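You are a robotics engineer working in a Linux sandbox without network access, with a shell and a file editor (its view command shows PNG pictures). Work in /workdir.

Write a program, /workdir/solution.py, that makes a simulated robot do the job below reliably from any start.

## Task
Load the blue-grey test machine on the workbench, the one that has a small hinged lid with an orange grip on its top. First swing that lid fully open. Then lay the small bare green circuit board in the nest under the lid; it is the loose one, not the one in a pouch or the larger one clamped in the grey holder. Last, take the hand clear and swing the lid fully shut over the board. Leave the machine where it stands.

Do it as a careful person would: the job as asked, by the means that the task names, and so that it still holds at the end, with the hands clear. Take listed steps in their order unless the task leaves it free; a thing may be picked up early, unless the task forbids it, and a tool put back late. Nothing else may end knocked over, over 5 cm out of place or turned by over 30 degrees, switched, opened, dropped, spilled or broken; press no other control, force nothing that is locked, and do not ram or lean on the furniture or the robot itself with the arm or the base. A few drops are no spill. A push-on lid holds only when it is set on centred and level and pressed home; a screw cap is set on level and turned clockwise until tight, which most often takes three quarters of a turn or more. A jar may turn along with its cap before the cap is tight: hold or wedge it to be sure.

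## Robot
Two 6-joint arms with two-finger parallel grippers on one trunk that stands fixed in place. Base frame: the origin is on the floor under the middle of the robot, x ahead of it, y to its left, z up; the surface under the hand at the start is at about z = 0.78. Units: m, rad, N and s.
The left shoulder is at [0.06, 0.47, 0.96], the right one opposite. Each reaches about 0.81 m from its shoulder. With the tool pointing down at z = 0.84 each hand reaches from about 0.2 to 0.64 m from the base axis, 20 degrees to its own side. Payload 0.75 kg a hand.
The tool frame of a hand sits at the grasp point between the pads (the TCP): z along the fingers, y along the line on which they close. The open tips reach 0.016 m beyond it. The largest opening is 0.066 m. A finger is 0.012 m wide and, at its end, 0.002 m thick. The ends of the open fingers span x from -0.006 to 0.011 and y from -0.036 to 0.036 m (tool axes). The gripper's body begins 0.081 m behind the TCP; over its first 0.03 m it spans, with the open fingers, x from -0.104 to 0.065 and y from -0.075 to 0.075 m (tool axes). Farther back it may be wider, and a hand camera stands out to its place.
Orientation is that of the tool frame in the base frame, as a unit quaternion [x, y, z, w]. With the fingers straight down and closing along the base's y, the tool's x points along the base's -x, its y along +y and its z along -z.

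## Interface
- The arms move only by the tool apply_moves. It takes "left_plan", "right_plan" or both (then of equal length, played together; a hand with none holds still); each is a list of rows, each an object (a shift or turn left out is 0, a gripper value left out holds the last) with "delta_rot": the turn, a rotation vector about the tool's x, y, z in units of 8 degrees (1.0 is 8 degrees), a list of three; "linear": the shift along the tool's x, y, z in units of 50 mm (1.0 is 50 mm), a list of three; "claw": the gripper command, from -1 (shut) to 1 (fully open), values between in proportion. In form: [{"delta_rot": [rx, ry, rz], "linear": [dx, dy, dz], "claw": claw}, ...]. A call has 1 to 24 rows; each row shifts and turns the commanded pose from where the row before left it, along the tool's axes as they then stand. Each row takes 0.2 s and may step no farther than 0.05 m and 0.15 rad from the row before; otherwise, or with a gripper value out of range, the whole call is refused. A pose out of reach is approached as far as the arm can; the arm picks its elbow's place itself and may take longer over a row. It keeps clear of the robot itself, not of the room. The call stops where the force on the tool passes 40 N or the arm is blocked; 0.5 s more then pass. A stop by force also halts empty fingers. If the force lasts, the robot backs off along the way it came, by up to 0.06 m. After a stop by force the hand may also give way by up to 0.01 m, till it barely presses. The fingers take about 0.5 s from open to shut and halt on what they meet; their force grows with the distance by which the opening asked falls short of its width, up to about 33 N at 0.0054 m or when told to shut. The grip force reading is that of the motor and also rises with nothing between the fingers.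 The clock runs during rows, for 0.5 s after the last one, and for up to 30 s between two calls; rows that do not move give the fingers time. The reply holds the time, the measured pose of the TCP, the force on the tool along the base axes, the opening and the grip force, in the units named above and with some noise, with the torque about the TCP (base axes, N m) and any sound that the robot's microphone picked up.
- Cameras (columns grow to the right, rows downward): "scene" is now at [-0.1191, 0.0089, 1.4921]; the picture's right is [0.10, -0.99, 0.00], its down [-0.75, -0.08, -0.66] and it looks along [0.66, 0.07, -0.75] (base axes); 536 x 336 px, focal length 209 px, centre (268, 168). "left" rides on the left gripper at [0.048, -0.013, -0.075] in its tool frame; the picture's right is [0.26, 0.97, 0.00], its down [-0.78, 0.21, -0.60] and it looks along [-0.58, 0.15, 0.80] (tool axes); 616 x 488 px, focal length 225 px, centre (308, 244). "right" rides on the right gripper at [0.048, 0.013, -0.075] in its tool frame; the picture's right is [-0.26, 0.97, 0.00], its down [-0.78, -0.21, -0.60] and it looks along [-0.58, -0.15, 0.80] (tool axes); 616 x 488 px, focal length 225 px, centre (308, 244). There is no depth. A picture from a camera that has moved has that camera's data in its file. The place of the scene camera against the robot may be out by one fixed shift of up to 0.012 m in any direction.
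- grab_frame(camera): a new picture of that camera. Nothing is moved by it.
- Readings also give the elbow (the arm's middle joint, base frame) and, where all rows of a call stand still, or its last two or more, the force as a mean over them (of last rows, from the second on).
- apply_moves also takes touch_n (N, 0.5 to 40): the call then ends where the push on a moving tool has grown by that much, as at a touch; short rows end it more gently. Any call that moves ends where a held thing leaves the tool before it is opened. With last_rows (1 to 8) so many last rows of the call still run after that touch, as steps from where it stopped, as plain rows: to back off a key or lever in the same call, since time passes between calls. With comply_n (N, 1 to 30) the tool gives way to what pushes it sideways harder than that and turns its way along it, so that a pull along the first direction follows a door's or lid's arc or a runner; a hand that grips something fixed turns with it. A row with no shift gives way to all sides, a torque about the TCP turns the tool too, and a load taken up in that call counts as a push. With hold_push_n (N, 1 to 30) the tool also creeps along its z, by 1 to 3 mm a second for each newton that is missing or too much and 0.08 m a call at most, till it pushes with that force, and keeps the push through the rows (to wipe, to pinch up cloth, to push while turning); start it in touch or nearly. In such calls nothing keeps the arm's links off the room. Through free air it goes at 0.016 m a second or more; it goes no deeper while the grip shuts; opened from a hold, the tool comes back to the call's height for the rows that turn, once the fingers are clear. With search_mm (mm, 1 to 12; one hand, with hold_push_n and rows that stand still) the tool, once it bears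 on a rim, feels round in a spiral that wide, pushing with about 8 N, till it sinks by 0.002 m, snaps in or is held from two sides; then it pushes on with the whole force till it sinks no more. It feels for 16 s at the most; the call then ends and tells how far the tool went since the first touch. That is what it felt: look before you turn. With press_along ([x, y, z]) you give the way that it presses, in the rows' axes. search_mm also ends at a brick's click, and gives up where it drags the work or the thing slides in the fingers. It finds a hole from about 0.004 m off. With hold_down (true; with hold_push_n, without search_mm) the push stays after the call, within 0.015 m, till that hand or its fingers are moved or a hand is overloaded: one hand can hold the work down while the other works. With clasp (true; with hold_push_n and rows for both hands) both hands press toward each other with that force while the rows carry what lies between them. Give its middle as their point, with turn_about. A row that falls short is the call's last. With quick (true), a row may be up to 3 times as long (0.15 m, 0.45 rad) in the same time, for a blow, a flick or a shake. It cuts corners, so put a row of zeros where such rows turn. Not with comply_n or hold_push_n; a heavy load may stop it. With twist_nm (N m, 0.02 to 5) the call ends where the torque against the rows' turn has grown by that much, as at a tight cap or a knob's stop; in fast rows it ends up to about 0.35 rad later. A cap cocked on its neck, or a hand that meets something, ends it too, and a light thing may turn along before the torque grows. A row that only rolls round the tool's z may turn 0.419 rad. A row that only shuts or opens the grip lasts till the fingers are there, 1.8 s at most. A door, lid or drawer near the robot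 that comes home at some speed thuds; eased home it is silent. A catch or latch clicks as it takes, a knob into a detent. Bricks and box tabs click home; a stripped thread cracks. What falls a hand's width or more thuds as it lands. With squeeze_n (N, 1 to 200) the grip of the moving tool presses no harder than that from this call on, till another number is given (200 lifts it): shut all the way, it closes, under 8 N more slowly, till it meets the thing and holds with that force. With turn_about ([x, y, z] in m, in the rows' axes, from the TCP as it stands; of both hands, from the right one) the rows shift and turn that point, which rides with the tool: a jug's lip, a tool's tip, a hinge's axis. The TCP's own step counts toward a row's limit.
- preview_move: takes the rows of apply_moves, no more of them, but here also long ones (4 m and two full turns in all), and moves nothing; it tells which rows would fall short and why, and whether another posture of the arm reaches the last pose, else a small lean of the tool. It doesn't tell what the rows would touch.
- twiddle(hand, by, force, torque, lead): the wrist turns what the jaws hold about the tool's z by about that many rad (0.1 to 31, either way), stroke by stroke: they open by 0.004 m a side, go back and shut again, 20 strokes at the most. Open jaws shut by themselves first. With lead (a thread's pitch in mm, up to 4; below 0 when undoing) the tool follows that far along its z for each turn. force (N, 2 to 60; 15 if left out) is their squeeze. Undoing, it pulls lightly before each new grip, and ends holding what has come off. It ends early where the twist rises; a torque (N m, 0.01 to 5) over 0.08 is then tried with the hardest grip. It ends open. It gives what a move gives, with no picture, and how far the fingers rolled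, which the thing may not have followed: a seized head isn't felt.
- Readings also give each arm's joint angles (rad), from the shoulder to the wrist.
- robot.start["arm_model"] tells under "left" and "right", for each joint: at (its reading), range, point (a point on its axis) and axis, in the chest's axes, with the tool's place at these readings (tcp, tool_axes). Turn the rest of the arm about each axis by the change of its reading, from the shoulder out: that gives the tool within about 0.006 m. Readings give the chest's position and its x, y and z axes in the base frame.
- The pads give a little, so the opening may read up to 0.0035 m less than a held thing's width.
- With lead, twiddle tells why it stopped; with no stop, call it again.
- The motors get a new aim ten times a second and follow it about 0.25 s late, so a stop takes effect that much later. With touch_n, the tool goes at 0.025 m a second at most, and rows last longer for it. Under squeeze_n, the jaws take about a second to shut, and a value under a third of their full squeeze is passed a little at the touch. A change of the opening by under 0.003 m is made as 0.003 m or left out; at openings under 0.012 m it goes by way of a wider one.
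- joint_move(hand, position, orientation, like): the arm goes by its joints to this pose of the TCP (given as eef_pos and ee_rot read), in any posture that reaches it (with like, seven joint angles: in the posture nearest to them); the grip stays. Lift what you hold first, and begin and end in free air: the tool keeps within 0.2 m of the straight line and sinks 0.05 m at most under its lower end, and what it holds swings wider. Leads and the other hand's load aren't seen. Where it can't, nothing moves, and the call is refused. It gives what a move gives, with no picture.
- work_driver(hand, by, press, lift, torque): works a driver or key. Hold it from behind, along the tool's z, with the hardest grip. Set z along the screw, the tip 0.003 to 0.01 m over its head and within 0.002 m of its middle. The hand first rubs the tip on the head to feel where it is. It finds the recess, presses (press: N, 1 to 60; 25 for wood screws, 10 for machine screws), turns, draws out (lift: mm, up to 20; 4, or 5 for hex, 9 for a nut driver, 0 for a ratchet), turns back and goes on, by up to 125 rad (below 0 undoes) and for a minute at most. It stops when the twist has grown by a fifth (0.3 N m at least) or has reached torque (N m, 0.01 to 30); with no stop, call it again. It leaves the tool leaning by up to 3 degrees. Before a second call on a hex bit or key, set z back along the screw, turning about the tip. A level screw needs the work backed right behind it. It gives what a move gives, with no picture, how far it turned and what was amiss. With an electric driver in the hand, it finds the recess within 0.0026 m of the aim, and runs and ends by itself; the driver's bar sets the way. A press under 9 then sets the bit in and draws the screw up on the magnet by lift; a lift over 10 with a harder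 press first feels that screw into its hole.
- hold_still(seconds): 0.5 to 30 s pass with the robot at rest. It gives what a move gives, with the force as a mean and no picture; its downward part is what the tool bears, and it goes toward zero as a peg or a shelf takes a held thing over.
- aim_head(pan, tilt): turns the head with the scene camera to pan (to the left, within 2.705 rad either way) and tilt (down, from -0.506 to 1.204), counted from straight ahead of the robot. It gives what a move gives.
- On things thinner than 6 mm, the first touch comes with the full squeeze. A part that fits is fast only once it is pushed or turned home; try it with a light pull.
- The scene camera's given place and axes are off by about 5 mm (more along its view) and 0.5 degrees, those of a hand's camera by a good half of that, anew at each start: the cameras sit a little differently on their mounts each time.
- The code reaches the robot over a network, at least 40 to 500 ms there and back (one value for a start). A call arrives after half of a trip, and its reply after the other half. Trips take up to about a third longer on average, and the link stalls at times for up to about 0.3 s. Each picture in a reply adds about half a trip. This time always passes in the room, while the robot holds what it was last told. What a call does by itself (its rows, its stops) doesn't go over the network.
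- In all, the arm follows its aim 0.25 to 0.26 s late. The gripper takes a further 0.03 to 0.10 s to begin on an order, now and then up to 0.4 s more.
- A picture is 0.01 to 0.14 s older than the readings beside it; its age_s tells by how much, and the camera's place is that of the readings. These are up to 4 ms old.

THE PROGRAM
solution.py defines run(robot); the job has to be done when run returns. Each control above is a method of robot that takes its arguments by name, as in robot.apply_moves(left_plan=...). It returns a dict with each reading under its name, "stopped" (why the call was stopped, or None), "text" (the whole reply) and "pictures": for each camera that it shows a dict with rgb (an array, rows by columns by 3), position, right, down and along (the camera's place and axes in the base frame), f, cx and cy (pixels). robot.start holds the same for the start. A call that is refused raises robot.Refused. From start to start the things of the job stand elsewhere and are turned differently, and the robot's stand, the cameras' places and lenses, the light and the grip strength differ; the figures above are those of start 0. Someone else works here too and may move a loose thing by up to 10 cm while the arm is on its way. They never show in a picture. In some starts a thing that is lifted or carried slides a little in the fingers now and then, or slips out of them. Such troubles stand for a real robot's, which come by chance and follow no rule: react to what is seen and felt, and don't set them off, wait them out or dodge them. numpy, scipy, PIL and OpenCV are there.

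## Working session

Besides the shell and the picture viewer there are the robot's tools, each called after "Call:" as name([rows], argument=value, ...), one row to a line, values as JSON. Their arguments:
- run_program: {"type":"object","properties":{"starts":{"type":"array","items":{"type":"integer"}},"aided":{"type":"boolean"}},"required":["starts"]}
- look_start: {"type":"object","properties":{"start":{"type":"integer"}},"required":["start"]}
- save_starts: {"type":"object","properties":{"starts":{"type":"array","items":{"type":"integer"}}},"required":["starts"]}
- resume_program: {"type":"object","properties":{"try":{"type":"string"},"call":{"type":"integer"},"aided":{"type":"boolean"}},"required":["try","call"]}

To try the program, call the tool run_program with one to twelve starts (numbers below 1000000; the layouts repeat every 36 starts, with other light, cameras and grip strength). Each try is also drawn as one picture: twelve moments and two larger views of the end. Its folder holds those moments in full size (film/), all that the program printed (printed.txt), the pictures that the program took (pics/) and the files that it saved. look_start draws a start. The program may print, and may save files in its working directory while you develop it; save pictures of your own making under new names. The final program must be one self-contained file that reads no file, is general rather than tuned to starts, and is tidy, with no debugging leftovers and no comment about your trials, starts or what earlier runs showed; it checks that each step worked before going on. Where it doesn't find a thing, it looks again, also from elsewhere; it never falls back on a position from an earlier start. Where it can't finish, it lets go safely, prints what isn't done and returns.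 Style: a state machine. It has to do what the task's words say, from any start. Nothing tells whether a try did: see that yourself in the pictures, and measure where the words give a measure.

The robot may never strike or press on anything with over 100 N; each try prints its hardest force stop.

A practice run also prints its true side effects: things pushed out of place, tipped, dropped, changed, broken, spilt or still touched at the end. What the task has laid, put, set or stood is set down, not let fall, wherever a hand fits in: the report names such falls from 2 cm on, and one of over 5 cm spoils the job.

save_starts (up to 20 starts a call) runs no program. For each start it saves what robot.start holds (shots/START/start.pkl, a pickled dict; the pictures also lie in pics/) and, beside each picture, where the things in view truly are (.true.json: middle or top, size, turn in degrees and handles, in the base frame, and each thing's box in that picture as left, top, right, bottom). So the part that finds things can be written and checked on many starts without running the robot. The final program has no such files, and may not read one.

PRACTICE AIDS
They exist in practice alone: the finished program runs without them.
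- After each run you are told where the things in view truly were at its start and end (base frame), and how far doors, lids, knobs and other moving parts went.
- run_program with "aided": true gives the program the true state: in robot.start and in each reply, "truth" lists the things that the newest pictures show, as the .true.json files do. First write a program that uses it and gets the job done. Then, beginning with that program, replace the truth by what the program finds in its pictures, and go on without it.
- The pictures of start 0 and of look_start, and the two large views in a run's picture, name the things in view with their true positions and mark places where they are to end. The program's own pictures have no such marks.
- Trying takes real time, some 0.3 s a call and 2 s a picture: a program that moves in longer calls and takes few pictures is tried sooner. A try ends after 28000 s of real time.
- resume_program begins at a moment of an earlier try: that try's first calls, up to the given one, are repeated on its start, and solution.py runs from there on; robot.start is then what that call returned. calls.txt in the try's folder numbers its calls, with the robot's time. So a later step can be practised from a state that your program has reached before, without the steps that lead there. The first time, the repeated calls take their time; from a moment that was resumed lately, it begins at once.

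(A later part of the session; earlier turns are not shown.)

```bash
cd /workdir; sed -n 780,1100p dev/core.py; cat dev/wrap.py; cat dev/mk.sh; cat dev/sum.py
```

```text
        self.let_go()
        for arm in self.arms:
            with suppress(Trouble, self.robot.Refused):
                arm.park()
        print("Not done: " + "; ".join(map(STEPS.get, self.undone)) + "." if self.undone else "Done.")

    def step_done(self):
        del self.undone[0]
        return self.undone[0] if self.undone else State.DONE

    # ------------------------------------------------------------------------ states

    def find_machine(self):
        self.arm = self.machine = None
        for arm in self.arms:
            arm.forget()
            with suppress(Trouble, self.robot.Refused):
                arm.park()
        for pan, tilt in ((0, 0.85), (0.45, 0.9), (-0.45, 0.9), (0, 1.15)):
            self.robot.aim_head(pan=pan, tilt=tilt)
            self.machine = find_machine(self.overview())
            if self.machine is not None:
                nest_side = apply(self.machine, (0, DECK_HALF[1], 0))
                self.loader = self.nearest_arms(nest_side)[0]
                return self.undone[0]
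        raise MachineLost("the machine is not to be seen")

    def open_lid(self):
        self.use(self.loader)
        self.watch_machine()
        if self.lid_angle < LID_OPEN - 2.5 * DEG:
            self.swing_lid(LID_OPEN + min(2 + self.visits[State.OPEN_LID], 8) * DEG)
        if self.lid_angle < LID_OPEN - 2.5 * DEG:
            raise Trouble("the lid is not fully open")
        return self.step_done()

    def find_board(self):
        for point in self.places_to_look():
            arm = self.use(self.nearest_arms(point)[0])
            arm.travel(arm.drawn_in(hand_pose((*point, TRAVEL_Z), 0, 0)))
            arm.open(FULL_OPENING)
            picture = arm.look()
            self.sight_machine(picture)
            board = self.sight_board(picture, point, 0.16)
            if board is not None:
                unmoved = self.board is not None and norm(gap(board, self.board)[:2]) < 15 * MM
                self.board, self.misses = board, self.misses + 1 if unmoved else 0
                return self.step_done() if self.in_nest(board) else State.PICK_BOARD
        self.pouches.clear()
        raise Trouble("the board is not to be seen")

    def pick_board(self):
        grasps = self.grasps(self.board)
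        if not grasps:
            raise Trouble("no hand can get at the board")
        arm, hand, width, direct = grasps[self.misses // 2 % len(grasps)]
        self.use(arm)
        for distance, opening in ((0.08, FULL_OPENING), (0.018, width + 16 * MM)):
            arm.open(opening)
            arm.travel(arm.drawn_in(backed(hand, distance)), within=3 * MM)
            hand = nudged(hand, self.follow_board())
        arm.move(backed(hand, 0.012), within=1.5 * MM)
        if arm.set_down(hand) > (5 + self.misses) * MM:
            raise Trouble("something is under the fingers")
        arm.shut(14)
        self.held, self.held_width = inv(hand) @ self.board, width
        if not self.holds_board():
            raise Trouble("the fingers missed the board")
        self.carry(raised(hand, CARRY_HEIGHT), within=4 * MM)
        return State.LAY_BOARD if direct else State.PASS_BOARD

    def pass_board(self):
        """Set the board down square before the machine, where the loader can take it directly."""
        for y in sorted(np.arange(-0.15, 0.15, 0.01), key=lambda y: abs(y - NEST[1, 3])):
            place = self.machine @ flat(FRONT_X, y, 0)
            if (self.arm.reaches(self.hand_for(place), spare=0.025)
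                    and any(grasp.direct for grasp in self.grasps(place))):
                self.carry_over(place)
                self.put_board(place)
                return State.PICK_BOARD
        raise Trouble("there is no place that both arms reach")

    def lay_board(self):
        arm, nest = self.arm, self.machine @ NEST
        self.carry_over(nest)
        picture = arm.look()
        self.sight_machine(picture)
        fit = Fit(picture, BOARD, inv(arm.mount) @ self.held, np.diag(np.square(IN_HAND_DOUBT)))
        if fit.share > 0.5:
            self.held = self.held @ pose(((inv(fit.guess) @ fit.place)[0, 3], 0, 0))
        self.put_board(nest)
        return State.CHECK_NEST

    def check_nest(self):
        self.use(self.loader)
        board = self.sight_board(self.watch_machine(), self.board[:2, 3], 0.05)
        if board is None:
            raise Trouble("the board is not seen in the nest")
        self.board = board
        return self.step_done() if self.in_nest(board) else State.PICK_BOARD

    def shut_lid(self):
        self.use(self.loader)
        self.watch_machine()
        if self.lid_angle > 1.5 * DEG:
            self.swing_lid(-min(3 + 2 * self.visits[State.SHUT_LID], 11) * DEG)
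        if self.lid_angle > 1.5 * DEG:
            raise Trouble("the lid is not fully shut")
        return self.step_done()

    # ------------------------------------------------------------------------ seeing

    def overview(self):
        return Picture(self.robot.grab_frame(camera="scene")["pictures"]["scene"])

    def watch_machine(self):
        """Look at the whole machine, the loader also at the lid's angle; gives the picture."""
        arm = self.arm
        point = apply(self.machine, (-0.055, arm.side_sign * NEST[1, 3], 0.145))
        arm.travel(arm.drawn_in(hand_pose(point, yaw_of(self.machine), 15 * DEG)))
        arm.open(FULL_OPENING)
        picture = arm.look()
        place, fit = self.sight_machine(picture)
        if arm is self.loader:
            self.lid_angle = likeliest_lid_angle(picture, fit.place)
            place, fit = self.sight_machine(picture)
            self.lid_angle = fit.angle
        if place is None:
            raise MachineLost("the machine is not where it was")
        arm.oriented = True
        return picture

    def sight_machine(self, picture):
        return self.arm.sight(picture, self.machine, MACHINE_DOUBT, MACHINE,
                              hinged=LID, angle=self.lid_angle, angle_doubt=3 * DEG)

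    def places_to_look(self):
        """Where the board last was, what the head's camera suggests, then all round the machine."""
        if self.board is not None:
            yield self.board[:2, 3]
        for arm in self.arms:
            arm.park()
        picture = self.overview()
        found = find_boards(picture, np.arange(0.15, 0.62, 0.002), np.arange(-0.55, 0.45, 0.002), BENCH_Z)
        found.sort(key=lambda item: 0.1 * norm(gap(item[1], self.machine)[:2]) - item[0])
        yield from [place[:2, 3] for _, place in found if not self.pouched(picture, place)][:2]
        for y, x in itertools.product((-0.22, 0, -0.42, 0.22), (-0.12, 0.04)):
            yield apply(self.machine, (x, y, 0))[:2]

    def pouched(self, picture, board):
        """Whether this board lies in a pouch, by this picture or an earlier one."""
        if not self.over_machine(board) and near_label(picture, board):
            self.pouches.append(board)
        return any(norm(gap(board, pouch)[:2]) < 0.025 for pouch in self.pouches)

    def sight_board(self, picture, near, radius):
        """The loose board's pose, laid level, if the picture shows it within a radius of a point."""
        steps = np.arange(-radius - 0.03, radius + 0.03, max(1.5 * MM, radius / 100))
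        found = [(score, place) for height in (0, NEST[2, 3])
                 for score, place in find_boards(picture, near[0] + steps, near[1] + steps, BENCH_Z + height)
                 if self.over_machine(place) == (height > 0)]
        for _, place in sorted(found, key=lambda item: -item[0])[:4]:
            if self.pouched(picture, place):
                continue
            doubt = ON_MACHINE_DOUBT if self.over_machine(place) else ON_BENCH_DOUBT
            board, _ = self.arm.sight(picture, place, doubt, BOARD, least_share=0.65)
            if board is not None and not self.pouched(picture, board):
                return flat(*board[:2, 3], place[2, 3], yaw_of(board))
        return None

    def follow_board(self):
        """Look at the board again; gives the small shift and turn since it was last seen."""
        picture = self.arm.look()
        self.sight_machine(picture)
        before, board = self.board, self.sight_board(picture, self.board[:2, 3], 0.05)
        if board is None:
            raise Trouble("the board is not where it was")
        self.board = board
        shift, turn = gap(board, before)[:3], half_turn(yaw_of(board) - yaw_of(before))
        if norm(shift) > 15 * MM or abs(turn) > 20 * DEG:
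            raise Trouble("the board has moved")
        return np.r_[shift, 0, 0, turn]

    def over_machine(self, place):
        return (np.abs(apply(inv(self.machine), place[:3, 3])[:2]) < DECK_HALF).all()

    def in_nest(self, board):
        corners = apply(inv(self.machine @ NEST) @ board, BOARD[0].corners)
        return (np.abs(corners[:, :2]) < NEST_HALF + 1 * MM).all()

    # ------------------------------------------------------------------------ handling

    def nearest_arms(self, point):
        return sorted(self.arms, key=lambda arm: norm(arm.shoulder[:2] - point[:2]))

    def use(self, arm):
        """Work with this arm from now on, the other one out of the way."""
        if self.arm not in (None, arm):
            self.arm.park()
        self.arm = arm
        if not arm.oriented:
            self.watch_machine()
        return arm

    def lid_hold(self, angle):
        """The hand's pose on the lid's grip, leaning as little as the arm's reach allows."""
        point = apply(self.machine @ lid_pose(angle), GRIP_POINT + GRIP_SHIFT * angle / LID_OPEN)
        for pitch in LID_PITCH + np.arange(0, 30, 0.5) * DEG:
            hand = backed(hand_pose(point, yaw_of(self.machine), pitch), -3 * MM)
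            if self.loader.reaches(hand) and self.loader.reaches(backed(hand, 0.03)):
                return hand
        raise Trouble("the lid is out of reach")

    def swing_lid(self, goal):
        """Pinch the grip's ends, follow its arc to an angle, let go and see how far the lid went."""
        arm, caught = self.arm, self.lid_angle < 10 * DEG
        hold = self.lid_hold(self.lid_angle)
        arm.move(backed(hold, 0.03))
        self.sight_machine(arm.look())
        for outward in (0, 3 * MM):
            hold = pose(outward * (self.machine @ lid_pose(self.lid_angle))[:3, 2]) @ hold
            arm.open(FULL_OPENING)
            arm.move(backed(hold, 0.012), within=3 * MM)
            arm.move(hold, step=0.006)
            arm.shut(30 if caught else 12)
            if arm.opening < GRIP_WIDTH + 4 * MM:
                break
        if abs(arm.opening - GRIP_WIDTH) > 4 * MM:
            raise Trouble("the lid's grip is not between the fingers")
        angles = np.linspace(self.lid_angle, goal, int(abs(goal - self.lid_angle) / (4 * DEG)) + 2)
        holds = [self.lid_hold(angle) for angle in angles[1:]]
        if caught and len(holds) > 8:
            arm.push(*holds[:7])
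            arm.shut(12)
            del holds[:7]
        arm.push(*holds)
        self.lid_angle = np.clip(goal, 0, LID_OPEN)
        arm.open(FULL_OPENING)
        arm.move(backed(holds[-1], 0.03))
        self.watch_machine()

    def grasps(self, board):
        """The ways to take the board that are in reach and clear of the machine, the best first."""
        ways = [(arm, turn, (0, 12, 24), False)
                for arm in self.nearest_arms(board[:2, 3]) for turn in (0, 1)]
        if abs(half_turn(yaw_of(board) - yaw_of(self.machine))) < 30 * DEG:
            ways.insert(0, (self.loader, 0, (22, 28), True))
        found = []
        for arm, turn, pitches, direct in ways:
            heading, width = arm.handy(yaw_of(board) + turn * 90 * DEG), BOARD_SIZE[1 - turn]
            for pitch in np.multiply(pitches, DEG):
                hand = raised(hand_pose(board[:3, 3], heading, pitch), TIP_HALF_WIDTH * np.sin(pitch))
                if arm.reaches(hand) and arm.reaches(backed(hand, 0.03)):
                    room = clearance(inv(self.machine) @ hand, width + 16 * MM, self.lid_angle)
                    found.append((min(room, 0), Grasp(arm, hand, width, direct)))
                    if room > 0:
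                        break
        return [grasp for room, grasp in sorted(found, key=lambda item: -item[0]) if room > -6 * MM]

    def holds_board(self):
        return self.held is not None and abs(self.arm.opening - self.held_width) < 4 * MM

    def hand_for(self, board):
        """The hand's pose that puts the held board at this place, either way round."""
        options = [board @ flat(0, 0, 0, turn) @ inv(self.held) for turn in (0, np.pi)]
        return min(options, key=lambda hand: abs(heading_of(hand) - self.arm.easy_heading))

    def carry(self, *hands, within=None):
        try:
            self.arm.move(*hands, step=0.02, within=within)
        finally:
            self.board = self.arm.hand @ self.held
        if not self.holds_board():
            raise Trouble("the board has slipped out of the fingers")

    def carry_over(self, place):
        """Carry the board low, by way of the machine's front, to just over a place."""
        def in_front(hand):
            beyond = max((inv(self.machine) @ hand)[0, 3] - FRONT_X, 0)
            return pose(-beyond * self.machine[:3, 0]) @ hand

        start, goal = self.arm.hand, raised(self.hand_for(place), CARRY_HEIGHT)
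        if not (self.over_machine(start) and self.over_machine(goal)):
            front = in_front(goal)
            self.carry(in_front(start), raised(front, min(start[2, 3] - goal[2, 3], 0)))
            self.carry(front, within=4 * MM)
        self.carry(goal)

    def put_board(self, place):
        """Set the held board down at a place and take the fingers off it."""
        arm, goal = self.arm, self.hand_for(place)
        self.carry(raised(goal, 12 * MM), within=1.5 * MM)
        arm.set_down(goal)
        if not self.holds_board():
            raise Trouble("the board has slipped out of the fingers")
        arm.open(self.held_width + 10 * MM)
        self.board, self.held, self.misses = place, None, 0
        arm.move(raised(backed(arm.hand, 0.015), 0.02), step=0.012)

    def let_go(self):
        """Set down what the working hand holds, and draw the hand back."""
        arm = self.arm
        if arm is None:
            return
        with suppress(Trouble, self.robot.Refused):
            if self.holds_board():
                arm.set_down(arm.hand, beyond=0.08)
        self.held = None
        with suppress(Trouble, self.robot.Refused):
            arm.open(min(max(arm.opening + 10 * MM, 30 * MM), FULL_OPENING))
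            if arm.hand[2, 3] < BENCH_Z + 0.14:
                arm.move(arm.drawn_in(backed(arm.hand, 0.04)))


def run(robot):
    Job(robot).run()


# ================= development wrapper (not part of the final program)
import pickle as _pickle, time as _time, traceback as _tb
np.set_printoptions(precision=1, suppress=True, linewidth=200)
_LOG = []
import builtins as _b
_DBG = open('debug.txt', 'w')
def print(*a):
    _b.print(*a, file=_DBG, flush=True)
    if a and isinstance(a[0], str) and not a[0].startswith((' ', '==', 'in hand', 'corners', 'cands')): _b.print(*a)
_T = {}
def _mm(v): return np.round(np.r_[np.array(v[:3]) * 1000, np.array(v[3:]) / DEG], 1)
def _truth(r):
    t = r.get('truth')
    if isinstance(t, dict): t = t['things']
    for x in t or []: _T[x['name']] = x
    return {x['name']: x for x in t or []}
class _Robot:
    def __init__(s, r): s.r = r; s.start = r.start; s.Refused = r.Refused; s.n = 0; s.t = 0; _truth(r.start)
    def __getattr__(s, name):
        f = getattr(s.r, name)
        def g(**kw):
            r = f(**kw); s.n += 1; s.t = r.get('time', s.t)
            extra = [l for l in r['text'].split('\n') if l and not l.startswith(('left', 'right', 'chest', 'head', 'time'))] if name != 'grab_frame' else []
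            if extra: print('      text:', extra)
            t = _truth(r)
            if name == 'grab_frame' and t:
                b = t.get('radio module'); l = t.get('tester lid')
                print('      TRUE', 'board %s yaw %s tilt %s' % (b['centre'], b['yaw'] + 90, b['tilt']) if b else '', 'lid %s' % l['now'] if l else '')
            s.last = r
            return r
        return g
def _patch(cls, name):
    def deco(f):
        old = getattr(cls, name)
        setattr(cls, name, lambda self, *a, **k: f(old, self, *a, **k))
    return deco
@_patch(Arm, 'push')
def _(old, s, *goals, **k):
    lag = old(s, *goals, **k)
    print(f'   [{s.robot.n} t{s.robot.t}] {s.side} -> {goals[-1][:3,3]*1000} miss {-_mm(gap(goals[-1], s.hand))} w {s.opening*1000:.1f} F {s.robot.last[s.side+"_wrist_force"]}')
    return lag
@_patch(Arm, 'shut')
def _(old, s, q):
    old(s, q); print(f'   [{s.robot.n}] {s.side} shut {q}: w {s.opening*1000:.1f} force {s.robot.last[s.side+"_gripper_force"]}')
@_patch(Arm, 'look')
def _(old, s):
    m = len(s.mount_shifts); p = old(s); p.n = s.robot.n; p.side = s.side
    if len(s.mount_shifts) != m: print(f'   mount {s.side} {m}', _mm(s.mount_shifts[-1]), 'first', _mm(s.mount_shifts[0]))
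    _LOG.append(dict(kind='look', n=p.n, side=s.side, camera=p.camera, read=s.read, joints=s.joints, mount=s.mount, opening=s.opening, truth=dict(_T)))
    return p
@_patch(Arm, 'sight')
def _(old, s, picture, place, *a, **k):
    h = s.hand; t = _time.process_time(); out = old(s, picture, place, *a, **k); fit = out[1]
    print(f'   [{picture.n}] sight {s.side} {"machine" if fit.hinged else "board"} share {fit.share:.2f} n {fit.count} lid {fit.angle/DEG:.1f} innov {_mm(untwist(inv(fit.guess) @ fit.place))} dhand {_mm(gap(s.hand, h))} err {_mm(gap(s.hand, s.read))}',
          '' if out[0] is None else f'at {out[0][:3,3]*1000} yaw {yaw_of(out[0])/DEG:.1f}', f'{_time.process_time()-t:.1f}s')
    return out
for _s in State:
    if hasattr(Job, _s.name.lower()):
        @_patch(Job, _s.name.lower())
        def _(old, s, _n=_s.name):
            print(f'== {_n} call {s.robot.n} t {s.robot.t}'); return old(s)
@_patch(Job, 'watch_machine')
def _(old, s):
    p = old(s); print(f'   LID MEASURED {s.lid_angle/DEG:.1f}'); return p
@_patch(Arm, 'set_down')
def _(old, s, *a, **k):
    h = old(s, *a, **k); print(f'   SET DOWN at {h*1000:.1f}'); return h
_fit_init = Fit.__init__
def _init(s, picture, *a, **k):
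    _fit_init(s, picture, *a, **k)
    _LOG.append(dict(kind='fit', n=getattr(picture, 'n', -1), side=getattr(picture, 'side', 'scene'), machine=bool(s.hinged), guess=s.guess, place=s.place, angle=s.angle, doubt=s.doubt, share=s.share, count=s.count, fingers=[(f.shade, (f.corners * 1000).tolist(), p) for f, p in picture.fingers]))
Fit.__init__ = _init
@_patch(Job, 'in_nest')
def _(old, s, b):
    r = old(s, b); print('   in_nest', r, _mm(untwist(inv(s.machine @ NEST) @ b))); return r
@_patch(Job, 'hand_for')
def _(old, s, b):
    return old(s, b)
@_patch(Job, 'put_board')
def _(old, s, b):
    print('   put held', _mm(untwist(s.held)), 'last fit', _mm(untwist(inv(_LOG[-1]['guess']) @ _LOG[-1]['place'])), round(_LOG[-1]['share'], 2)); return old(s, b)
_run = run
def run(robot):
    try: _run(_Robot(robot))
    except Exception: print(_tb.format_exc())
    _pickle.dump(_LOG, open('log.pkl', 'wb'))
#!/bin/sh
cd /workdir; cat dev/core.py $1 dev/wrap.py > solution.py; python3 -m py_compile solution.py
"""short digest of runs: sum.py 015"""
import sys,glob,re
for d in sorted(sum((glob.glob(f'runs/{a}_*') for a in sys.argv[1:]),[])):
    t=open(d+'/debug.txt').read(); f=lambda p:' '.join(re.findall(p,t))
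    print(d[5:],'|',' '.join(''.join(w[0] for w in x.split('_')) for x in re.findall(r'== (\w+)',t)))
    print('   lid',f(r'LID MEASURED (\S+)'),'| w',f(r'shut \d+: w (\S+)'),'| down',f(r'SET DOWN at (\S+)'))
    ms=[float(x) for x in re.findall(r'machine share (\S+) n \d{3}',t)]
    print('   machine share',min(ms,default=0),'board',f(r'board share (\S+)'),'| nest',re.findall(r'in_nest True (.*)',t),'| hand',re.findall(r'last fit (.*)',t)[-1:])
```

```bash
cd /workdir; for s in 4 14 2 21; do echo "#### $s"; awk '/== FIND_BOARD/{exit} {print}' runs/015_start$s/debug.txt | grep -v "mount" | cut -c1-230 | sed -n '8,60p'; done
```

```text
#### 4
   [6] sight left machine share 0.88 n 347 lid 0.2 innov [-21.3   1.4  -6.7  -1.5   5.1   1.2] dhand [ 9.5 -4.   3.2  1.4 -5.1 -1.2] err [ 9.5 -4.   3.2  1.4 -5.1 -1.2] at [438.5 -43.7 778.8] yaw -0.2 0.7s
   [6] sight left machine share 0.89 n 346 lid 0.1 innov [ 0.5  0.5 -1.1 -0.   0.1 -0. ] dhand [-0.4 -0.3  0.6  0.  -0.   0. ] err [ 9.2 -4.3  3.8  1.4 -5.1 -1.2] at [438.1 -44.  779.5] yaw -0.2 0.6s
   LID MEASURED 0.1
   [7 t15.6] left -> [383.1   8.  925. ] miss [-2.1 -0.3 -8.9  0.8  0.5 -0.2] w 66.0 F [14.2, -23.7, -0.5]
      TRUE board [0.293, -0.211, 0.785] yaw 49.0 tilt 0 lid -0.0
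   [8] sight left machine share 0.94 n 346 lid 0.3 innov [ 0.2 -0.9 -0.4 -0.2 -0.1 -0.1] dhand [-0.1  0.4  0.5  0.2  0.   0.1] err [ 9.4 -3.3  2.6  1.7 -5.  -1.2] at [437.9 -44.3 779.9] yaw -0.2 0.6s
   [8] sight left machine share 0.95 n 346 lid 0.3 innov [ 0.1 -0.1 -0.1 -0.1 -0.  -0. ] dhand [ 0.  -0.   0.1  0.   0.   0. ] err [ 9.4 -3.3  2.7  1.7 -5.  -1.2] at [437.9 -44.2 779.9] yaw -0.2 0.6s
   LID MEASURED 0.3
   [9 t19.8] left -> [366.3   8.1 877.5] miss [ 0.4  0.3 -4.2  0.4  0.5 -0.2] w 66.0 F [11.1, -22.8, -2.7]
      TRUE board [0.293, -0.211, 0.785] yaw 49.0 tilt 0 lid -0.0
   [10] sight left machine share 0.96 n 333 lid -0.3 innov [ 2.5  1.7 -0.3  0.5  0.1  0.4] dhand [-2.1 -0.5 -0.1 -0.4 -0.  -0.4] err [ 5.9 -7.5  5.2  0.8 -4.8 -2.7] at [438.  -44.3 780. ] yaw -0.2 0.6s
   [11 t21.5] left -> [373.9   8.  861.1] miss [-0.5 -0.2  0.9 -0.  -0.4  0.1] w 66.0 F [-9.0, 18.7, 0.9]
   [12 t22.8] left -> [379.    8.  850.3] miss [-0.8  0.2 -0.2 -0.1  0.2  0.1] w 66.0 F [-10.6, 18.2, 2.5]
   [13] left shut 30: w 29.4 force 33.1
   [14 t26.6] left -> [394.1   8.  885.9] miss [-5.8 -0.4 -9.   0.8  1.2  0.4] w 29.7 F [-14.2, 21.0, -5.1]
   [15] left shut 12: w 29.7 force 13.8
      text: ['stops so far: 1, the hardest at 40 N', 'stopped in row 19 (left hand): the force on the tool passed its limit at 40 N (the readings are from after the stop); the commanded pose is now the measured one']
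OPEN_LID: the left arm was stopped: stopped in row 19 (left hand): the force on the tool passed its limit at 40 N (the readings are from after the stop); the commanded pose is now the measured one
      text: ['stops so far: 1, the hardest at 40 N']
      text: ['stops so far: 1, the hardest at 40 N']
   [18 t34.5] left -> [461.6   8.1 950.3] miss [-2.3 -1.1 -0.6 -0.3  0.1  0. ] w 39.6 F [0.3, 0.8, -8.6]
== OPEN_LID call 18 t 34.5
      text: ['stops so far: 1, the hardest at 40 N']
   [19 t36.2] left -> [383.1   8.  925. ] miss [-0.3 -1.  -4.8  0.4 -0.2 -0.4] w 39.6 F [5.0, -10.1, 5.2]
      text: ['stops so far: 1, the hardest at 40 N']
      TRUE board [0.293, -0.211, 0.785] yaw 49.0 tilt 0 lid 93.5
   [21] sight left machine share 0.81 n 358 lid 0.3 innov [-0.2 -0.4 -0.2 -0.4 -0.1 -0.8] dhand [-0.3 -1.   0.5  0.3  0.   0.8] err [ 7.5 -5.   3.2  1.7 -5.  -0.5] at [437.9 -44.2 780. ] yaw -0.3 0.7s
   [21] sight left machine share 0.90 n 410 lid 93.9 innov [-0.   0.1  0.1 -0.1 -0.  -0.1] dhand [-0.  -0.2 -0.   0.   0.   0. ] err [ 7.4 -5.2  3.2  1.7 -5.  -0.5] at [437.9 -44.2 780.1] yaw -0.3 0.8s
   LID MEASURED 93.9
#### 14
   [6] sight left machine share 0.90 n 333 lid -0.0 innov [-14.4   1.8  -2.7  -0.   -0.1  -1. ] dhand [13.6 -2.8  2.8  0.   0.   1. ] err [13.6 -2.8  2.8  0.   0.   1. ] at [493.7  -2.6 780. ] yaw 0.1 0.6s
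   [6] sight left machine share 0.90 n 334 lid 0.0 innov [-0.  -0.2 -0.  -0.  -0.  -0. ] dhand [ 0.1  0.1  0.   0.   0.  -0. ] err [13.7 -2.7  2.9  0.1  0.1  1. ] at [493.7  -2.5 780. ] yaw 0.1 0.5s
   LID MEASURED 0.0
   [7 t16.0] left -> [438.7  49.6 925. ] miss [ 1.1  0.7 -6.3  0.7  0.5 -0.1] w 65.9 F [16.0, -22.4, 2.6]
      TRUE board [0.479, -0.161, 0.785] yaw 33.0 tilt 0 lid -0.0
   [8] sight left machine share 0.90 n 322 lid 0.4 innov [ 0.3 -0.4 -0.3 -0.1 -0.3 -0. ] dhand [0.2 0.2 0.4 0.1 0.2 0. ] err [13.9 -2.7  3.3  0.1  0.3  1. ] at [493.7  -2.4 779.9] yaw 0.1 0.6s
   [8] sight left machine share 0.90 n 322 lid 0.6 innov [ 0.  -0.1 -0.1 -0.1 -0.2  0. ] dhand [ 0.2 -0.   0.2  0.   0.1 -0. ] err [14.  -2.7  3.4  0.2  0.4  1. ] at [493.7  -2.4 779.9] yaw 0.1 0.7s
   LID MEASURED 0.6
   [9 t20.4] left -> [421.9  49.5 877.8] miss [-0.2  0.4 -3.9  0.5  0.4  0.1] w 65.9 F [12.6, -19.4, -2.3]
      TRUE board [0.479, -0.161, 0.785] yaw 33.0 tilt 0 lid -0.0
   [10] sight left machine share 0.93 n 328 lid 0.5 innov [ 1.4  1.  -0.   0.1 -0.1  0.3] dhand [-1.  -0.6  0.1 -0.1  0.1 -0.2] err [13.4 -3.7  3.6  0.   0.4  0.8] at [493.7  -2.4 780. ] yaw 0.1 0.6s
   [11 t22.4] left -> [429.5  49.5 861.5] miss [-1.5  0.7 -4.   0.4  0.1  0.1] w 65.9 F [-10.6, 15.4, 0.7]
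   [12 t23.3] left -> [429.5  49.5 861.5] miss [ 0.4 -0.2 -1.5 -0.2  0.   0.1] w 65.9 F [0.6, -2.4, -7.5]
   [13 t24.5] left -> [434.6  49.5 850.6] miss [ 0.7  0.2 -2.   0.2 -0.1 -0.2] w 65.9 F [-11.6, 16.5, 1.6]
   [14] left shut 30: w 29.5 force 33.3
   [15 t28.4] left -> [449.8  49.6 886.1] miss [ -5.3   0.2 -10.5   0.7   1.2  -0. ] w 29.5 F [-13.1, 17.9, -5.9]
   [16] left shut 12: w 29.9 force 13.9
      text: ['stops so far: 1, the hardest at 40 N', 'stopped in row 19 (left hand): the force on the tool passed its limit at 40 N (the readings are from after the stop); the commanded pose is now the measured one']
OPEN_LID: the left arm was stopped: stopped in row 19 (left hand): the force on the tool passed its limit at 40 N (the readings are from after the stop); the commanded pose is now the measured one
      text: ['stops so far: 1, the hardest at 40 N']
      text: ['stops so far: 1, the hardest at 40 N']
   [19 t38.3] left -> [518.3  50.9 952.6] miss [ 1.   1.7 -0.6 -0.3 -0.3 -0.1] w 39.6 F [-1.1, 0.9, -8.7]
== OPEN_LID call 19 t 38.3
      text: ['stops so far: 1, the hardest at 40 N']
   [20 t40.1] left -> [438.7  49.6 925. ] miss [-2.7  1.4 -3.3  0.4 -0.2 -0.2] w 39.6 F [6.7, -8.5, 5.1]
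      text: ['stops so far: 1, the hardest at 40 N']
      TRUE board [0.479, -0.161, 0.785] yaw 33.0 tilt 0 lid 93.6
   [22] sight left machine share 0.77 n 331 lid 0.6 innov [ 2.2  1.4 -0.   0.  -0.3 -1.5] dhand [-2.6 -2.5  0.3 -0.1  0.3  1.4] err [10.9 -5.7  3.7  0.   0.7  2.2] at [493.7  -2.2 780. ] yaw -0.1 0.6s
   [22] sight left machine share 0.84 n 406 lid 94.7 innov [ 0.   0.2 -0.1 -0.4 -0.1 -0.2] dhand [-0.  -0.8  0.3  0.2  0.   0.1] err [10.9 -6.5  4.   0.3  0.8  2.4] at [493.7  -2.3 780. ] yaw -0.0 0.7s
   LID MEASURED 94.7
#### 2
   [6] sight left machine share 0.71 n 367 lid 0.1 innov [-3.8  0.2 -2.9  1.5 -2.3 -2.6] dhand [ 7.1  1.   3.8 -1.5  2.2  2.6] err [ 7.1  1.   3.8 -1.5  2.2  2.6] at [438.4   2.  780.2] yaw -0.4 0.5s
   [6] sight left machine share 0.71 n 367 lid 0.2 innov [-0.  -0.3  0.2 -0.  -0.1  0. ] dhand [ 0.2  0.2 -0.   0.   0.1 -0. ] err [ 7.3  1.1  3.8 -1.5  2.3  2.5] at [438.5   2.2 780.1] yaw -0.4 0.7s
   LID MEASURED 0.2
   [7 t15.9] left -> [383.9  54.8 925. ] miss [-0.8  0.1 -7.1  0.5  0.4 -0. ] w 65.9 F [11.6, -18.7, -0.1]
      TRUE board [0.266, -0.142, 0.785] yaw 200.0 tilt 0 lid -0.0
   [8] sight left machine share 0.71 n 357 lid 0.2 innov [ 0.7 -0.  -0.1  0.  -0.1  0.1] dhand [-0.3  0.1  0.1 -0.   0.1 -0.1] err [ 7.1  1.5  3.6 -1.4  2.4  2.6] at [438.6   2.3 779.9] yaw -0.4 0.7s
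   [8] sight left machine share 0.71 n 357 lid 0.3 innov [ 0.1 -0.1 -0.1  0.  -0.1  0. ] dhand [ 0.   0.   0.1 -0.   0.  -0. ] err [ 7.1  1.5  3.6 -1.4  2.4  2.5] at [438.5   2.3 780. ] yaw -0.4 0.6s
   LID MEASURED 0.3
   [9 t19.9] left -> [367.   54.9 877.4] miss [ 1.1  0.4 -0.2  0.3  0.2  0.1] w 65.9 F [8.8, -17.4, -3.9]
      TRUE board [0.266, -0.142, 0.785] yaw 200.0 tilt 0 lid -0.0
   [10] sight left machine share 0.80 n 337 lid -0.8 innov [2.8 1.6 0.  0.5 0.4 0.2] dhand [-2.7 -0.6 -0.6 -0.4 -0.2 -0.2] err [ 5.5  2.5  2.1 -1.8  2.1  2.7] at [438.7   2.3 780.1] yaw -0.4 0.5s
   [11 t21.4] left -> [374.6  54.8 861.1] miss [-2.4 -0.5  0.7  0.1 -0.  -0.4] w 65.9 F [-7.3, 13.3, 1.1]
   [12 t22.7] left -> [379.7  54.8 850.2] miss [ 1.  -0.3 -0.9  0.   0.1  0.1] w 65.9 F [-7.5, 13.1, 2.5]
   [13] left shut 30: w 29.4 force 32.5
   [14 t26.2] left -> [394.9  54.7 885.9] miss [ -5.8  -0.3 -10.2   0.8   0.9   0. ] w 29.6 F [-1.2, -2.8, -13.0]
   [15] left shut 12: w 29.8 force 14.2
   [16 t31.9] left -> [485.1  54.  913.9] miss [-5.1 -0.8  2.3  0.4  0.5  0.2] w 29.9 F [-20.5, 21.2, 2.7]
   [18 t34.2] left -> [472.5  54.1 941.1] miss [-0.4  1.8 -4.8  0.6  0.4  0.3] w 65.8 F [0.4, 0.4, -7.3]
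   [19 t35.9] left -> [383.9  54.8 925. ] miss [ 3.6 -2.2  1.1  0.  -0.4  0.2] w 65.8 F [2.3, -1.8, 5.1]
      TRUE board [0.266, -0.142, 0.785] yaw 200.0 tilt 0 lid 91.6
   [20] sight left machine share 0.74 n 413 lid 92.3 innov [-1.8 -0.2 -0.3 -0.2 -0.  -0.1] dhand [ 1.6 -0.3  0.4  0.2 -0.   0.1] err [ 6.6  0.6  3.4 -1.6  2.1  2.5] at [438.4   2.4 780. ] yaw -0.4 0.7s
   [20] sight left machine share 0.73 n 413 lid 92.3 innov [-0.1  0.   0.  -0.  -0.1 -0. ] dhand [ 0.1 -0.1  0.   0.   0.   0. ] err [ 6.7  0.5  3.4 -1.5  2.1  2.6] at [438.4   2.4 780. ] yaw -0.4 0.7s
   LID MEASURED 92.3
OPEN_LID: the lid is not fully open
== OPEN_LID call 20 t 35.9
   [21 t39.7] left -> [383.9  54.8 925. ] miss [ 2.7 -2.2 -2.   0.2 -0.4 -0.1] w 65.8 F [11.5, -19.5, 0.8]
      TRUE board [0.266, -0.142, 0.785] yaw 200.0 tilt 0 lid 91.6
   [22] sight left machine share 0.73 n 419 lid 92.3 innov [-0.2  0.  -0.  -0.1 -0.1 -0. ] dhand [ 0.2 -0.1  0.1  0.   0.   0. ] err [ 6.9  0.5  3.5 -1.5  2.2  2.6] at [438.4   2.4 780. ] yaw -0.4 0.7s
   [22] sight left machine share 0.73 n 419 lid 92.4 innov [-0.1  0.   0.  -0.  -0.  -0. ] dhand [ 0.1 -0.   0.   0.   0.   0. ] err [ 7.   0.4  3.5 -1.5  2.2  2.6] at [438.5   2.4 780. ] yaw -0.4 0.8s
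   LID MEASURED 92.4
   [23 t44.4] left -> [464.6  54.2 943.3] miss [ 0.3 -1.4 -0.2 -0.3 -0.1 -0.2] w 65.8 F [-12.8, 16.1, -1.8]
      TRUE board [0.266, -0.142, 0.785] yaw 200.0 tilt 0 lid 91.6
   [24] sight left machine share 0.85 n 296 lid 92.3 innov [-0.2 -0.8  0.9 -0.1 -0.1  0.2] dhand [ 0.4  0.4 -0.8  0.1  0.  -0.2] err [ 7.7  1.2  2.1 -1.8  2.2  2.2] at [438.4   2.3 780.1] yaw -0.4 0.6s
   [25 t46.0] left -> [472.3  54.1 927. ] miss [ 1.2 -1.8  1.7 -0.5 -0.2  0.1] w 65.8 F [-11.4, 15.4, 0.1]
   [26 t47.3] left -> [477.3  54.1 916.1] miss [-1.4  1.6 -3.3  0.4  0.4  0.1] w 65.8 F [-3.1, 3.5, 3.0]
   [27] left shut 12: w 29.9 force 9.8
   [28 t52.2] left -> [486.5  54.  913.4] miss [-4.9 -0.8 -2.5  0.3  1.  -0. ] w 29.9 F [-18.9, 22.5, -2.0]
   [30 t54.5] left -> [473.8  54.1 940.6] miss [-0.6  1.5  1.   0.3 -0.   0.1] w 65.9 F [0.7, -0.4, -8.3]
   [31 t56.1] left -> [383.9  54.8 925. ] miss [ 0.9  1.5  2.4 -0.1 -0.4 -0.2] w 65.9 F [0.5, -1.7, 5.3]
      TRUE board [0.266, -0.142, 0.785] yaw 200.0 tilt 0 lid 95.0
   [32] sight left machine share 0.72 n 414 lid 95.9 innov [-0.   0.4 -0.8  0.1 -0.1 -0.2] dhand [ 0.1 -0.3  0.7 -0.1  0.1  0.2] err [ 7.4  0.4  3.6 -1.5  2.3  2.6] at [438.5   2.4 780. ] yaw -0.4 0.9s
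   [32] sight left machine share 0.72 n 414 lid 95.9 innov [ 0.   0.  -0.1 -0.  -0.1 -0. ] dhand [ 0.1 -0.   0.1  0.   0.   0. ] err [ 7.4  0.4  3.7 -1.5  2.3  2.6] at [438.5   2.4 780. ] yaw -0.4 0.6s
   LID MEASURED 95.9
#### 21
   [6] sight left machine share 0.79 n 386 lid 0.7 innov [ 1.6  5.1 -1.4 -1.3  0.5  1.9] dhand [-1.1 -6.3  2.1  1.3 -0.5 -1.9] err [-1.1 -6.3  2.1  1.3 -0.5 -1.9] at [427.3  -4.1 780.1] yaw -0.8 0.7s
   [6] sight left machine share 0.79 n 386 lid 0.7 innov [ 0.2  0.   0.1 -0.   0.   0. ] dhand [-0.1 -0.  -0.   0.   0.   0. ] err [-1.2 -6.3  2.1  1.3 -0.5 -1.9] at [427.2  -4.1 780.1] yaw -0.8 0.6s
   LID MEASURED 0.7
   [7 t15.0] left -> [372.8  48.7 925. ] miss [-4.5 -1.2 -5.1  0.6  0.7 -0.5] w 66.0 F [11.5, -20.2, -1.1]
      TRUE board [0.409, -0.202, 0.785] yaw 70.0 tilt 0 lid -0.0
   [8] sight left machine share 0.76 n 378 lid 0.7 innov [-0.  -0.1  1.2 -0.3  0.   0.2] dhand [ 0.1 -0.1 -0.8  0.2  0.  -0.1] err [-1.1 -6.4  1.2  1.4 -0.5 -2.1] at [427.   -4.  780.3] yaw -0.7 0.6s
   [8] sight left machine share 0.76 n 378 lid 0.7 innov [-0.1  0.1  0.3 -0.1  0.   0.1] dhand [ 0.  -0.1 -0.1  0.  -0.  -0. ] err [-1.1 -6.5  1.1  1.5 -0.5 -2.1] at [427.   -4.  780.2] yaw -0.7 0.6s
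   LID MEASURED 0.7
   [9 t18.9] left -> [356.1  48.9 878. ] miss [ 1.8  0.1 -0.6  0.2  0.4  0.3] w 66.0 F [9.3, -17.8, -3.3]
      TRUE board [0.409, -0.202, 0.785] yaw 70.0 tilt 0 lid -0.0
   [10] sight left machine share 0.87 n 332 lid -0.3 innov [ 2.5  0.7  0.   0.6  0.1 -0.2] dhand [-2.5 -0.  -0.5 -0.5  0.   0.1] err [-3.3 -7.3  1.1  1.1 -0.6 -2. ] at [427.2  -4.1 780. ] yaw -0.8 0.6s
   [11 t20.4] left -> [363.7  48.8 861.7] miss [-0.9  0.5 -1.2  0.  -0.1 -0. ] w 66.0 F [0.2, 0.4, 4.5]
   [12 t21.4] left -> [368.7  48.7 850.8] miss [-1.3  2.9 -3.6  0.7  0.3  0.2] w 66.0 F [-9.4, 14.0, 1.4]
   [13] left shut 30: w 29.5 force 33.1
   [14 t24.9] left -> [384.   48.5 886.2] miss [-4.8  1.1 -8.9  0.7  1.1 -0.1] w 29.8 F [-2.3, -0.1, -12.5]
   [15] left shut 12: w 29.8 force 13.6
   [16 t30.4] left -> [474.1  47.3 913.9] miss [-3.5  0.2  0.7  0.4  0.6  0. ] w 29.8 F [-21.8, 23.0, 2.1]
   [18 t32.6] left -> [461.4  47.4 941.1] miss [-1.6 -0.9 -5.6  0.8  0.3 -0.1] w 65.7 F [2.9, -3.2, -6.2]
   [19 t34.5] left -> [372.8  48.7 925. ] miss [-0.6  2.9 -4.1  0.1 -0.1  0. ] w 65.7 F [0.4, 1.0, 3.5]
      TRUE board [0.409, -0.202, 0.785] yaw 70.0 tilt 0 lid 89.7
   [20] sight left machine share 0.78 n 407 lid 90.5 innov [-2.1  0.4 -0.3 -0.1  0.1 -0.3] dhand [ 1.5 -0.9  0.3  0.1 -0.1  0.3] err [-1.6 -7.6  1.   1.2 -0.7 -1.6] at [427.   -4.1 780. ] yaw -0.8 0.6s
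   [20] sight left machine share 0.78 n 407 lid 90.4 innov [-0.1  0.1  0.1 -0.   0.  -0.1] dhand [ 0.  -0.1 -0.   0.  -0.   0. ] err [-1.6 -7.7  1.   1.2 -0.7 -1.5] at [427.   -4.1 780. ] yaw -0.8 0.7s
   LID MEASURED 90.4
OPEN_LID: the lid is not fully open
== OPEN_LID call 20 t 34.5
   [21 t38.0] left -> [372.8  48.7 925. ] miss [-0.2  1.7  6.2 -0.6 -0.2  0.2] w 65.7 F [10.6, -16.5, 0.2]
      TRUE board [0.409, -0.202, 0.785] yaw 70.0 tilt 0 lid 89.7
   [22] sight left machine share 0.76 n 421 lid 90.6 innov [ 0.5 -0.8  2.  -0.3 -0.1 -0. ] dhand [-0.2  0.2 -1.2  0.2  0.1  0. ] err [-1.8 -7.6 -0.3  1.4 -0.6 -1.5] at [427.1  -4.1 780.5] yaw -0.8 0.7s
   [22] sight left machine share 0.76 n 421 lid 90.6 innov [-0.   0.   0.6 -0.1 -0.  -0. ] dhand [ 0.  -0.1 -0.2  0.   0.   0. ] err [-1.8 -7.7 -0.5  1.5 -0.5 -1.5] at [427.1  -4.  780.3] yaw -0.8 0.7s
   LID MEASURED 90.6
   [23 t42.6] left -> [451.1  47.6 943.8] miss [-1.  -0.5 -1.7  0.3  0.5  0.3] w 65.7 F [-13.2, 15.5, -2.8]
      TRUE board [0.409, -0.202, 0.785] yaw 70.0 tilt 0 lid 89.7
   [24] sight left machine share 0.84 n 304 lid 90.5 innov [ 0.3  0.  -1.5  0.1  0.1  0.1] dhand [-0.4  0.1  1.3 -0.1 -0.  -0. ] err [-2.5 -8.5  1.1  1.5 -0.5 -1.4] at [427.1  -4.1 779.9] yaw -0.8 0.6s
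   [25 t44.1] left -> [458.7  47.5 927.5] miss [ 1.6 -1.4  2.  -0.3 -0.1 -0.1] w 65.7 F [0.8, -3.0, 5.8]
   [26 t45.3] left -> [463.8  47.4 916.6] miss [ 1.  -0.5 -0.4 -0.1 -0.1 -0.2] w 65.7 F [1.9, -2.8, 6.1]
   [27] left shut 12: w 29.8 force 9.8
   [28 t50.6] left -> [475.4  47.3 913.4] miss [-2.8 -0.8 -2.1  0.1  0.6 -0. ] w 29.8 F [-19.1, 21.0, -3.1]
   [30 t53.6] left -> [462.7  47.4 940.6] miss [ 3.  -1.1 -4.6  0.1  0.1 -0.1] w 65.7 F [0.9, -0.3, -8.6]
   [31 t55.2] left -> [372.8  48.7 925. ] miss [ 2.2 -4.6 -0.5  0.2 -0.3 -0.1] w 65.7 F [2.4, -1.1, 6.6]
      TRUE board [0.409, -0.202, 0.785] yaw 70.0 tilt 0 lid 94.8
   [32] sight left machine share 0.75 n 428 lid 95.5 innov [-0.8  0.5 -1.8  0.1  0.1 -0.2] dhand [ 0.4 -0.3  1.5 -0.1 -0.1  0.2] err [-1.7 -8.   2.1  1.3 -0.7 -1.4] at [427.1  -4.1 779.9] yaw -0.8 0.9s
   [32] sight left machine share 0.75 n 428 lid 95.5 innov [-0.  -0.  -0.1 -0.   0.  -0. ] dhand [-0. -0.  0.  0. -0.  0.] err [-1.7 -8.   2.2  1.3 -0.7 -1.4] at [427.1  -4.1 780. ] yaw -0.8 0.6s
   LID MEASURED 95.5
```

```bash
cd /workdir; awk '/== SHUT_LID/{p=1} p{print}' runs/015_start19/debug.txt | cut -c1-330
```

```text
== SHUT_LID call 78 t 128.0
   [79 t132.9] left -> [422.7  56.6 925. ] miss [-1.1  1.3 -2.7  0.4  0.4  0. ] w 66.1 F [14.2, -21.7, 2.1]
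      TRUE board [0.461, 0.053, 0.822] yaw 0.0 tilt 0 lid 94.3
   [80] sight left machine share 0.84 n 412 lid 95.1 innov [-0.   0.4 -0.8 -0.   0.  -0. ] dhand [ 0.  -0.3  0.6 -0.  -0.   0. ] err [ 1.  14.8 -1.5  2.5  2.4  3.6] at [477.7   4.6 779.8] yaw -0.1 0.7s
   [80] sight left machine share 0.84 n 412 lid 95.1 innov [ 0.   0.  -0.2 -0.1 -0.  -0. ] dhand [-0.  -0.1  0.1  0.   0.   0. ] err [ 1.  14.8 -1.4  2.5  2.4  3.6] at [477.7   4.6 779.9] yaw -0.1 0.7s
   LID MEASURED 95.1
   [81 t137.2] left -> [507.4  56.5 942.3] miss [ 1.9 -1.  -2.  -0.5  0.2 -0.1] w 66.1 F [-17.6, 21.3, -4.5]
      TRUE board [0.461, 0.053, 0.822] yaw 0.0 tilt 0 lid 94.3
   [82] sight left machine share 0.84 n 277 lid 94.6 innov [ 0.2 -1.1  1.5 -0.2  0.1  0.1] dhand [-0.4  0.6 -1.2  0.2 -0.1 -0.1] err [ 0.4 15.  -4.6  1.8  2.6  3.7] at [477.7   4.5 780.1] yaw -0.1 0.5s
   [83 t138.8] left -> [515.   56.5 926. ] miss [-0.9  0.5 -5.5  0.5  0.5 -0.1] w 66.1 F [-12.6, 14.7, -2.8]
   [84 t139.8] left -> [515.   56.5 926. ] miss [ 2.  -0.9 -1.6 -0.  -0.4 -0. ] w 66.1 F [5.4, -4.5, -6.0]
   [85 t141.0] left -> [520.1  56.5 915.1] miss [-2.  -0.2 -1.3 -0.1  0.3  0.1] w 66.1 F [-3.2, 1.1, 3.7]
      text: ['stopped in row 3 (left hand): the held thing left the tool; the commanded pose is now the measured one']
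SHUT_LID: the left arm was stopped: stopped in row 3 (left hand): the held thing left the tool; the commanded pose is now the measured one
   [88 t146.5] left -> [501.5  57.1 946.1] miss [-0.1 -0.3  5.6 -0.4 -0.5 -0.2] w 39.9 F [-0.6, 1.1, -7.9]
== SHUT_LID call 88 t 146.5
   [89 t148.3] left -> [422.7  56.6 925. ] miss [ 0.2  0.7  1.9  0.2 -0.5  0. ] w 39.9 F [6.8, -8.3, 5.9]
      TRUE board [0.461, 0.053, 0.822] yaw 0.0 tilt 0 lid 92.4
   [91] sight left machine share 0.84 n 423 lid 93.4 innov [-0.2  0.2 -1.   0.  -0.1 -0.1] dhand [ 0.2 -0.2  1.  -0.   0.1  0.1] err [ 0.9 15.  -1.5  2.5  2.4  3.6] at [477.7   4.6 780. ] yaw -0.1 0.8s
   [91] sight left machine share 0.84 n 423 lid 93.4 innov [ 0.  0. -0. -0. -0. -0.] dhand [ 0.1 -0.   0.1  0.   0.   0. ] err [ 1.  14.9 -1.5  2.5  2.4  3.6] at [477.7   4.5 780. ] yaw -0.1 0.8s
   LID MEASURED 93.4
   [92 t154.3] left -> [504.9  56.5 943. ] miss [-1.8 -1.2  5.6 -0.6 -0.2 -0.1] w 65.8 F [-17.0, 18.8, -4.9]
      TRUE board [0.461, 0.053, 0.822] yaw 0.0 tilt 0 lid 92.4
   [93] sight left machine share 0.83 n 286 lid 92.9 innov [-0.1 -0.   0.8 -0.1  0.1  0.1] dhand [-0.  -0.2 -0.7  0.1 -0.1 -0.1] err [ 0.8 14.6 -4.3  1.9  2.6  3.8] at [477.6   4.6 780.1] yaw -0.1 0.5s
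   [94 t155.9] left -> [512.5  56.5 926.6] miss [-0.6 -1.5  4.1 -0.4 -0.1 -0.2] w 65.8 F [-16.1, 18.7, -3.0]
   [95 t156.7] left -> [512.5  56.5 926.6] miss [ 1.3  0.2  0.3 -0.  -0.4  0.2] w 65.8 F [-1.7, 3.1, 3.2]
   [96 t157.8] left -> [517.6  56.5 915.8] miss [ 1.  -0.8  1.2  0.3 -0.4  0.3] w 65.8 F [-18.8, 19.8, -2.0]
   [97] left shut 12: w 29.7 force 10.2
      text: ['heard: click']
   [99 t168.2] left -> [417.6  56.6 839.8] miss [ 6.3 -0.7 14.  -0.3 -1.7 -0. ] w 29.7 F [1.1, -0.5, 16.7]
   [101 t170.5] left -> [404.9  56.6 867. ] miss [ 3.2 -1.1  3.9 -0.2 -0.7 -0.1] w 65.8 F [11.7, -16.9, -4.1]
   [102 t171.7] left -> [422.7  56.6 925. ] miss [-0.5  1.1  1.6  0.1 -0.3  0. ] w 65.8 F [-12.2, 17.8, -4.0]
      TRUE board [0.461, 0.053, 0.822] yaw -1.0 tilt 0 lid 0.0
   [103] sight left machine share 0.94 n 336 lid 0.7 innov [-0.1  0.1  0.1  0.2 -0.1 -0.2] dhand [ 0.1  0.1 -0.2 -0.2  0.1  0.2] err [ 1.  14.9 -2.3  2.4  2.4  3.7] at [477.7   4.5 780. ] yaw -0.1 0.4s
   [103] sight left machine share 0.94 n 336 lid 0.6 innov [ 0.  0.  0.  0. -0. -0.] dhand [-0.  0. -0. -0.  0.  0.] err [ 1.  14.9 -2.3  2.4  2.4  3.7] at [477.7   4.5 780. ] yaw -0.1 0.4s
   LID MEASURED 0.6
   [104 t177.0] left -> [ 270.1  328.9 1000. ] miss [-1.8 -0.4  5.  -1.6 -0.9 -0.3] w 65.8 F [9.3, -7.6, 2.8]
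Done.
```

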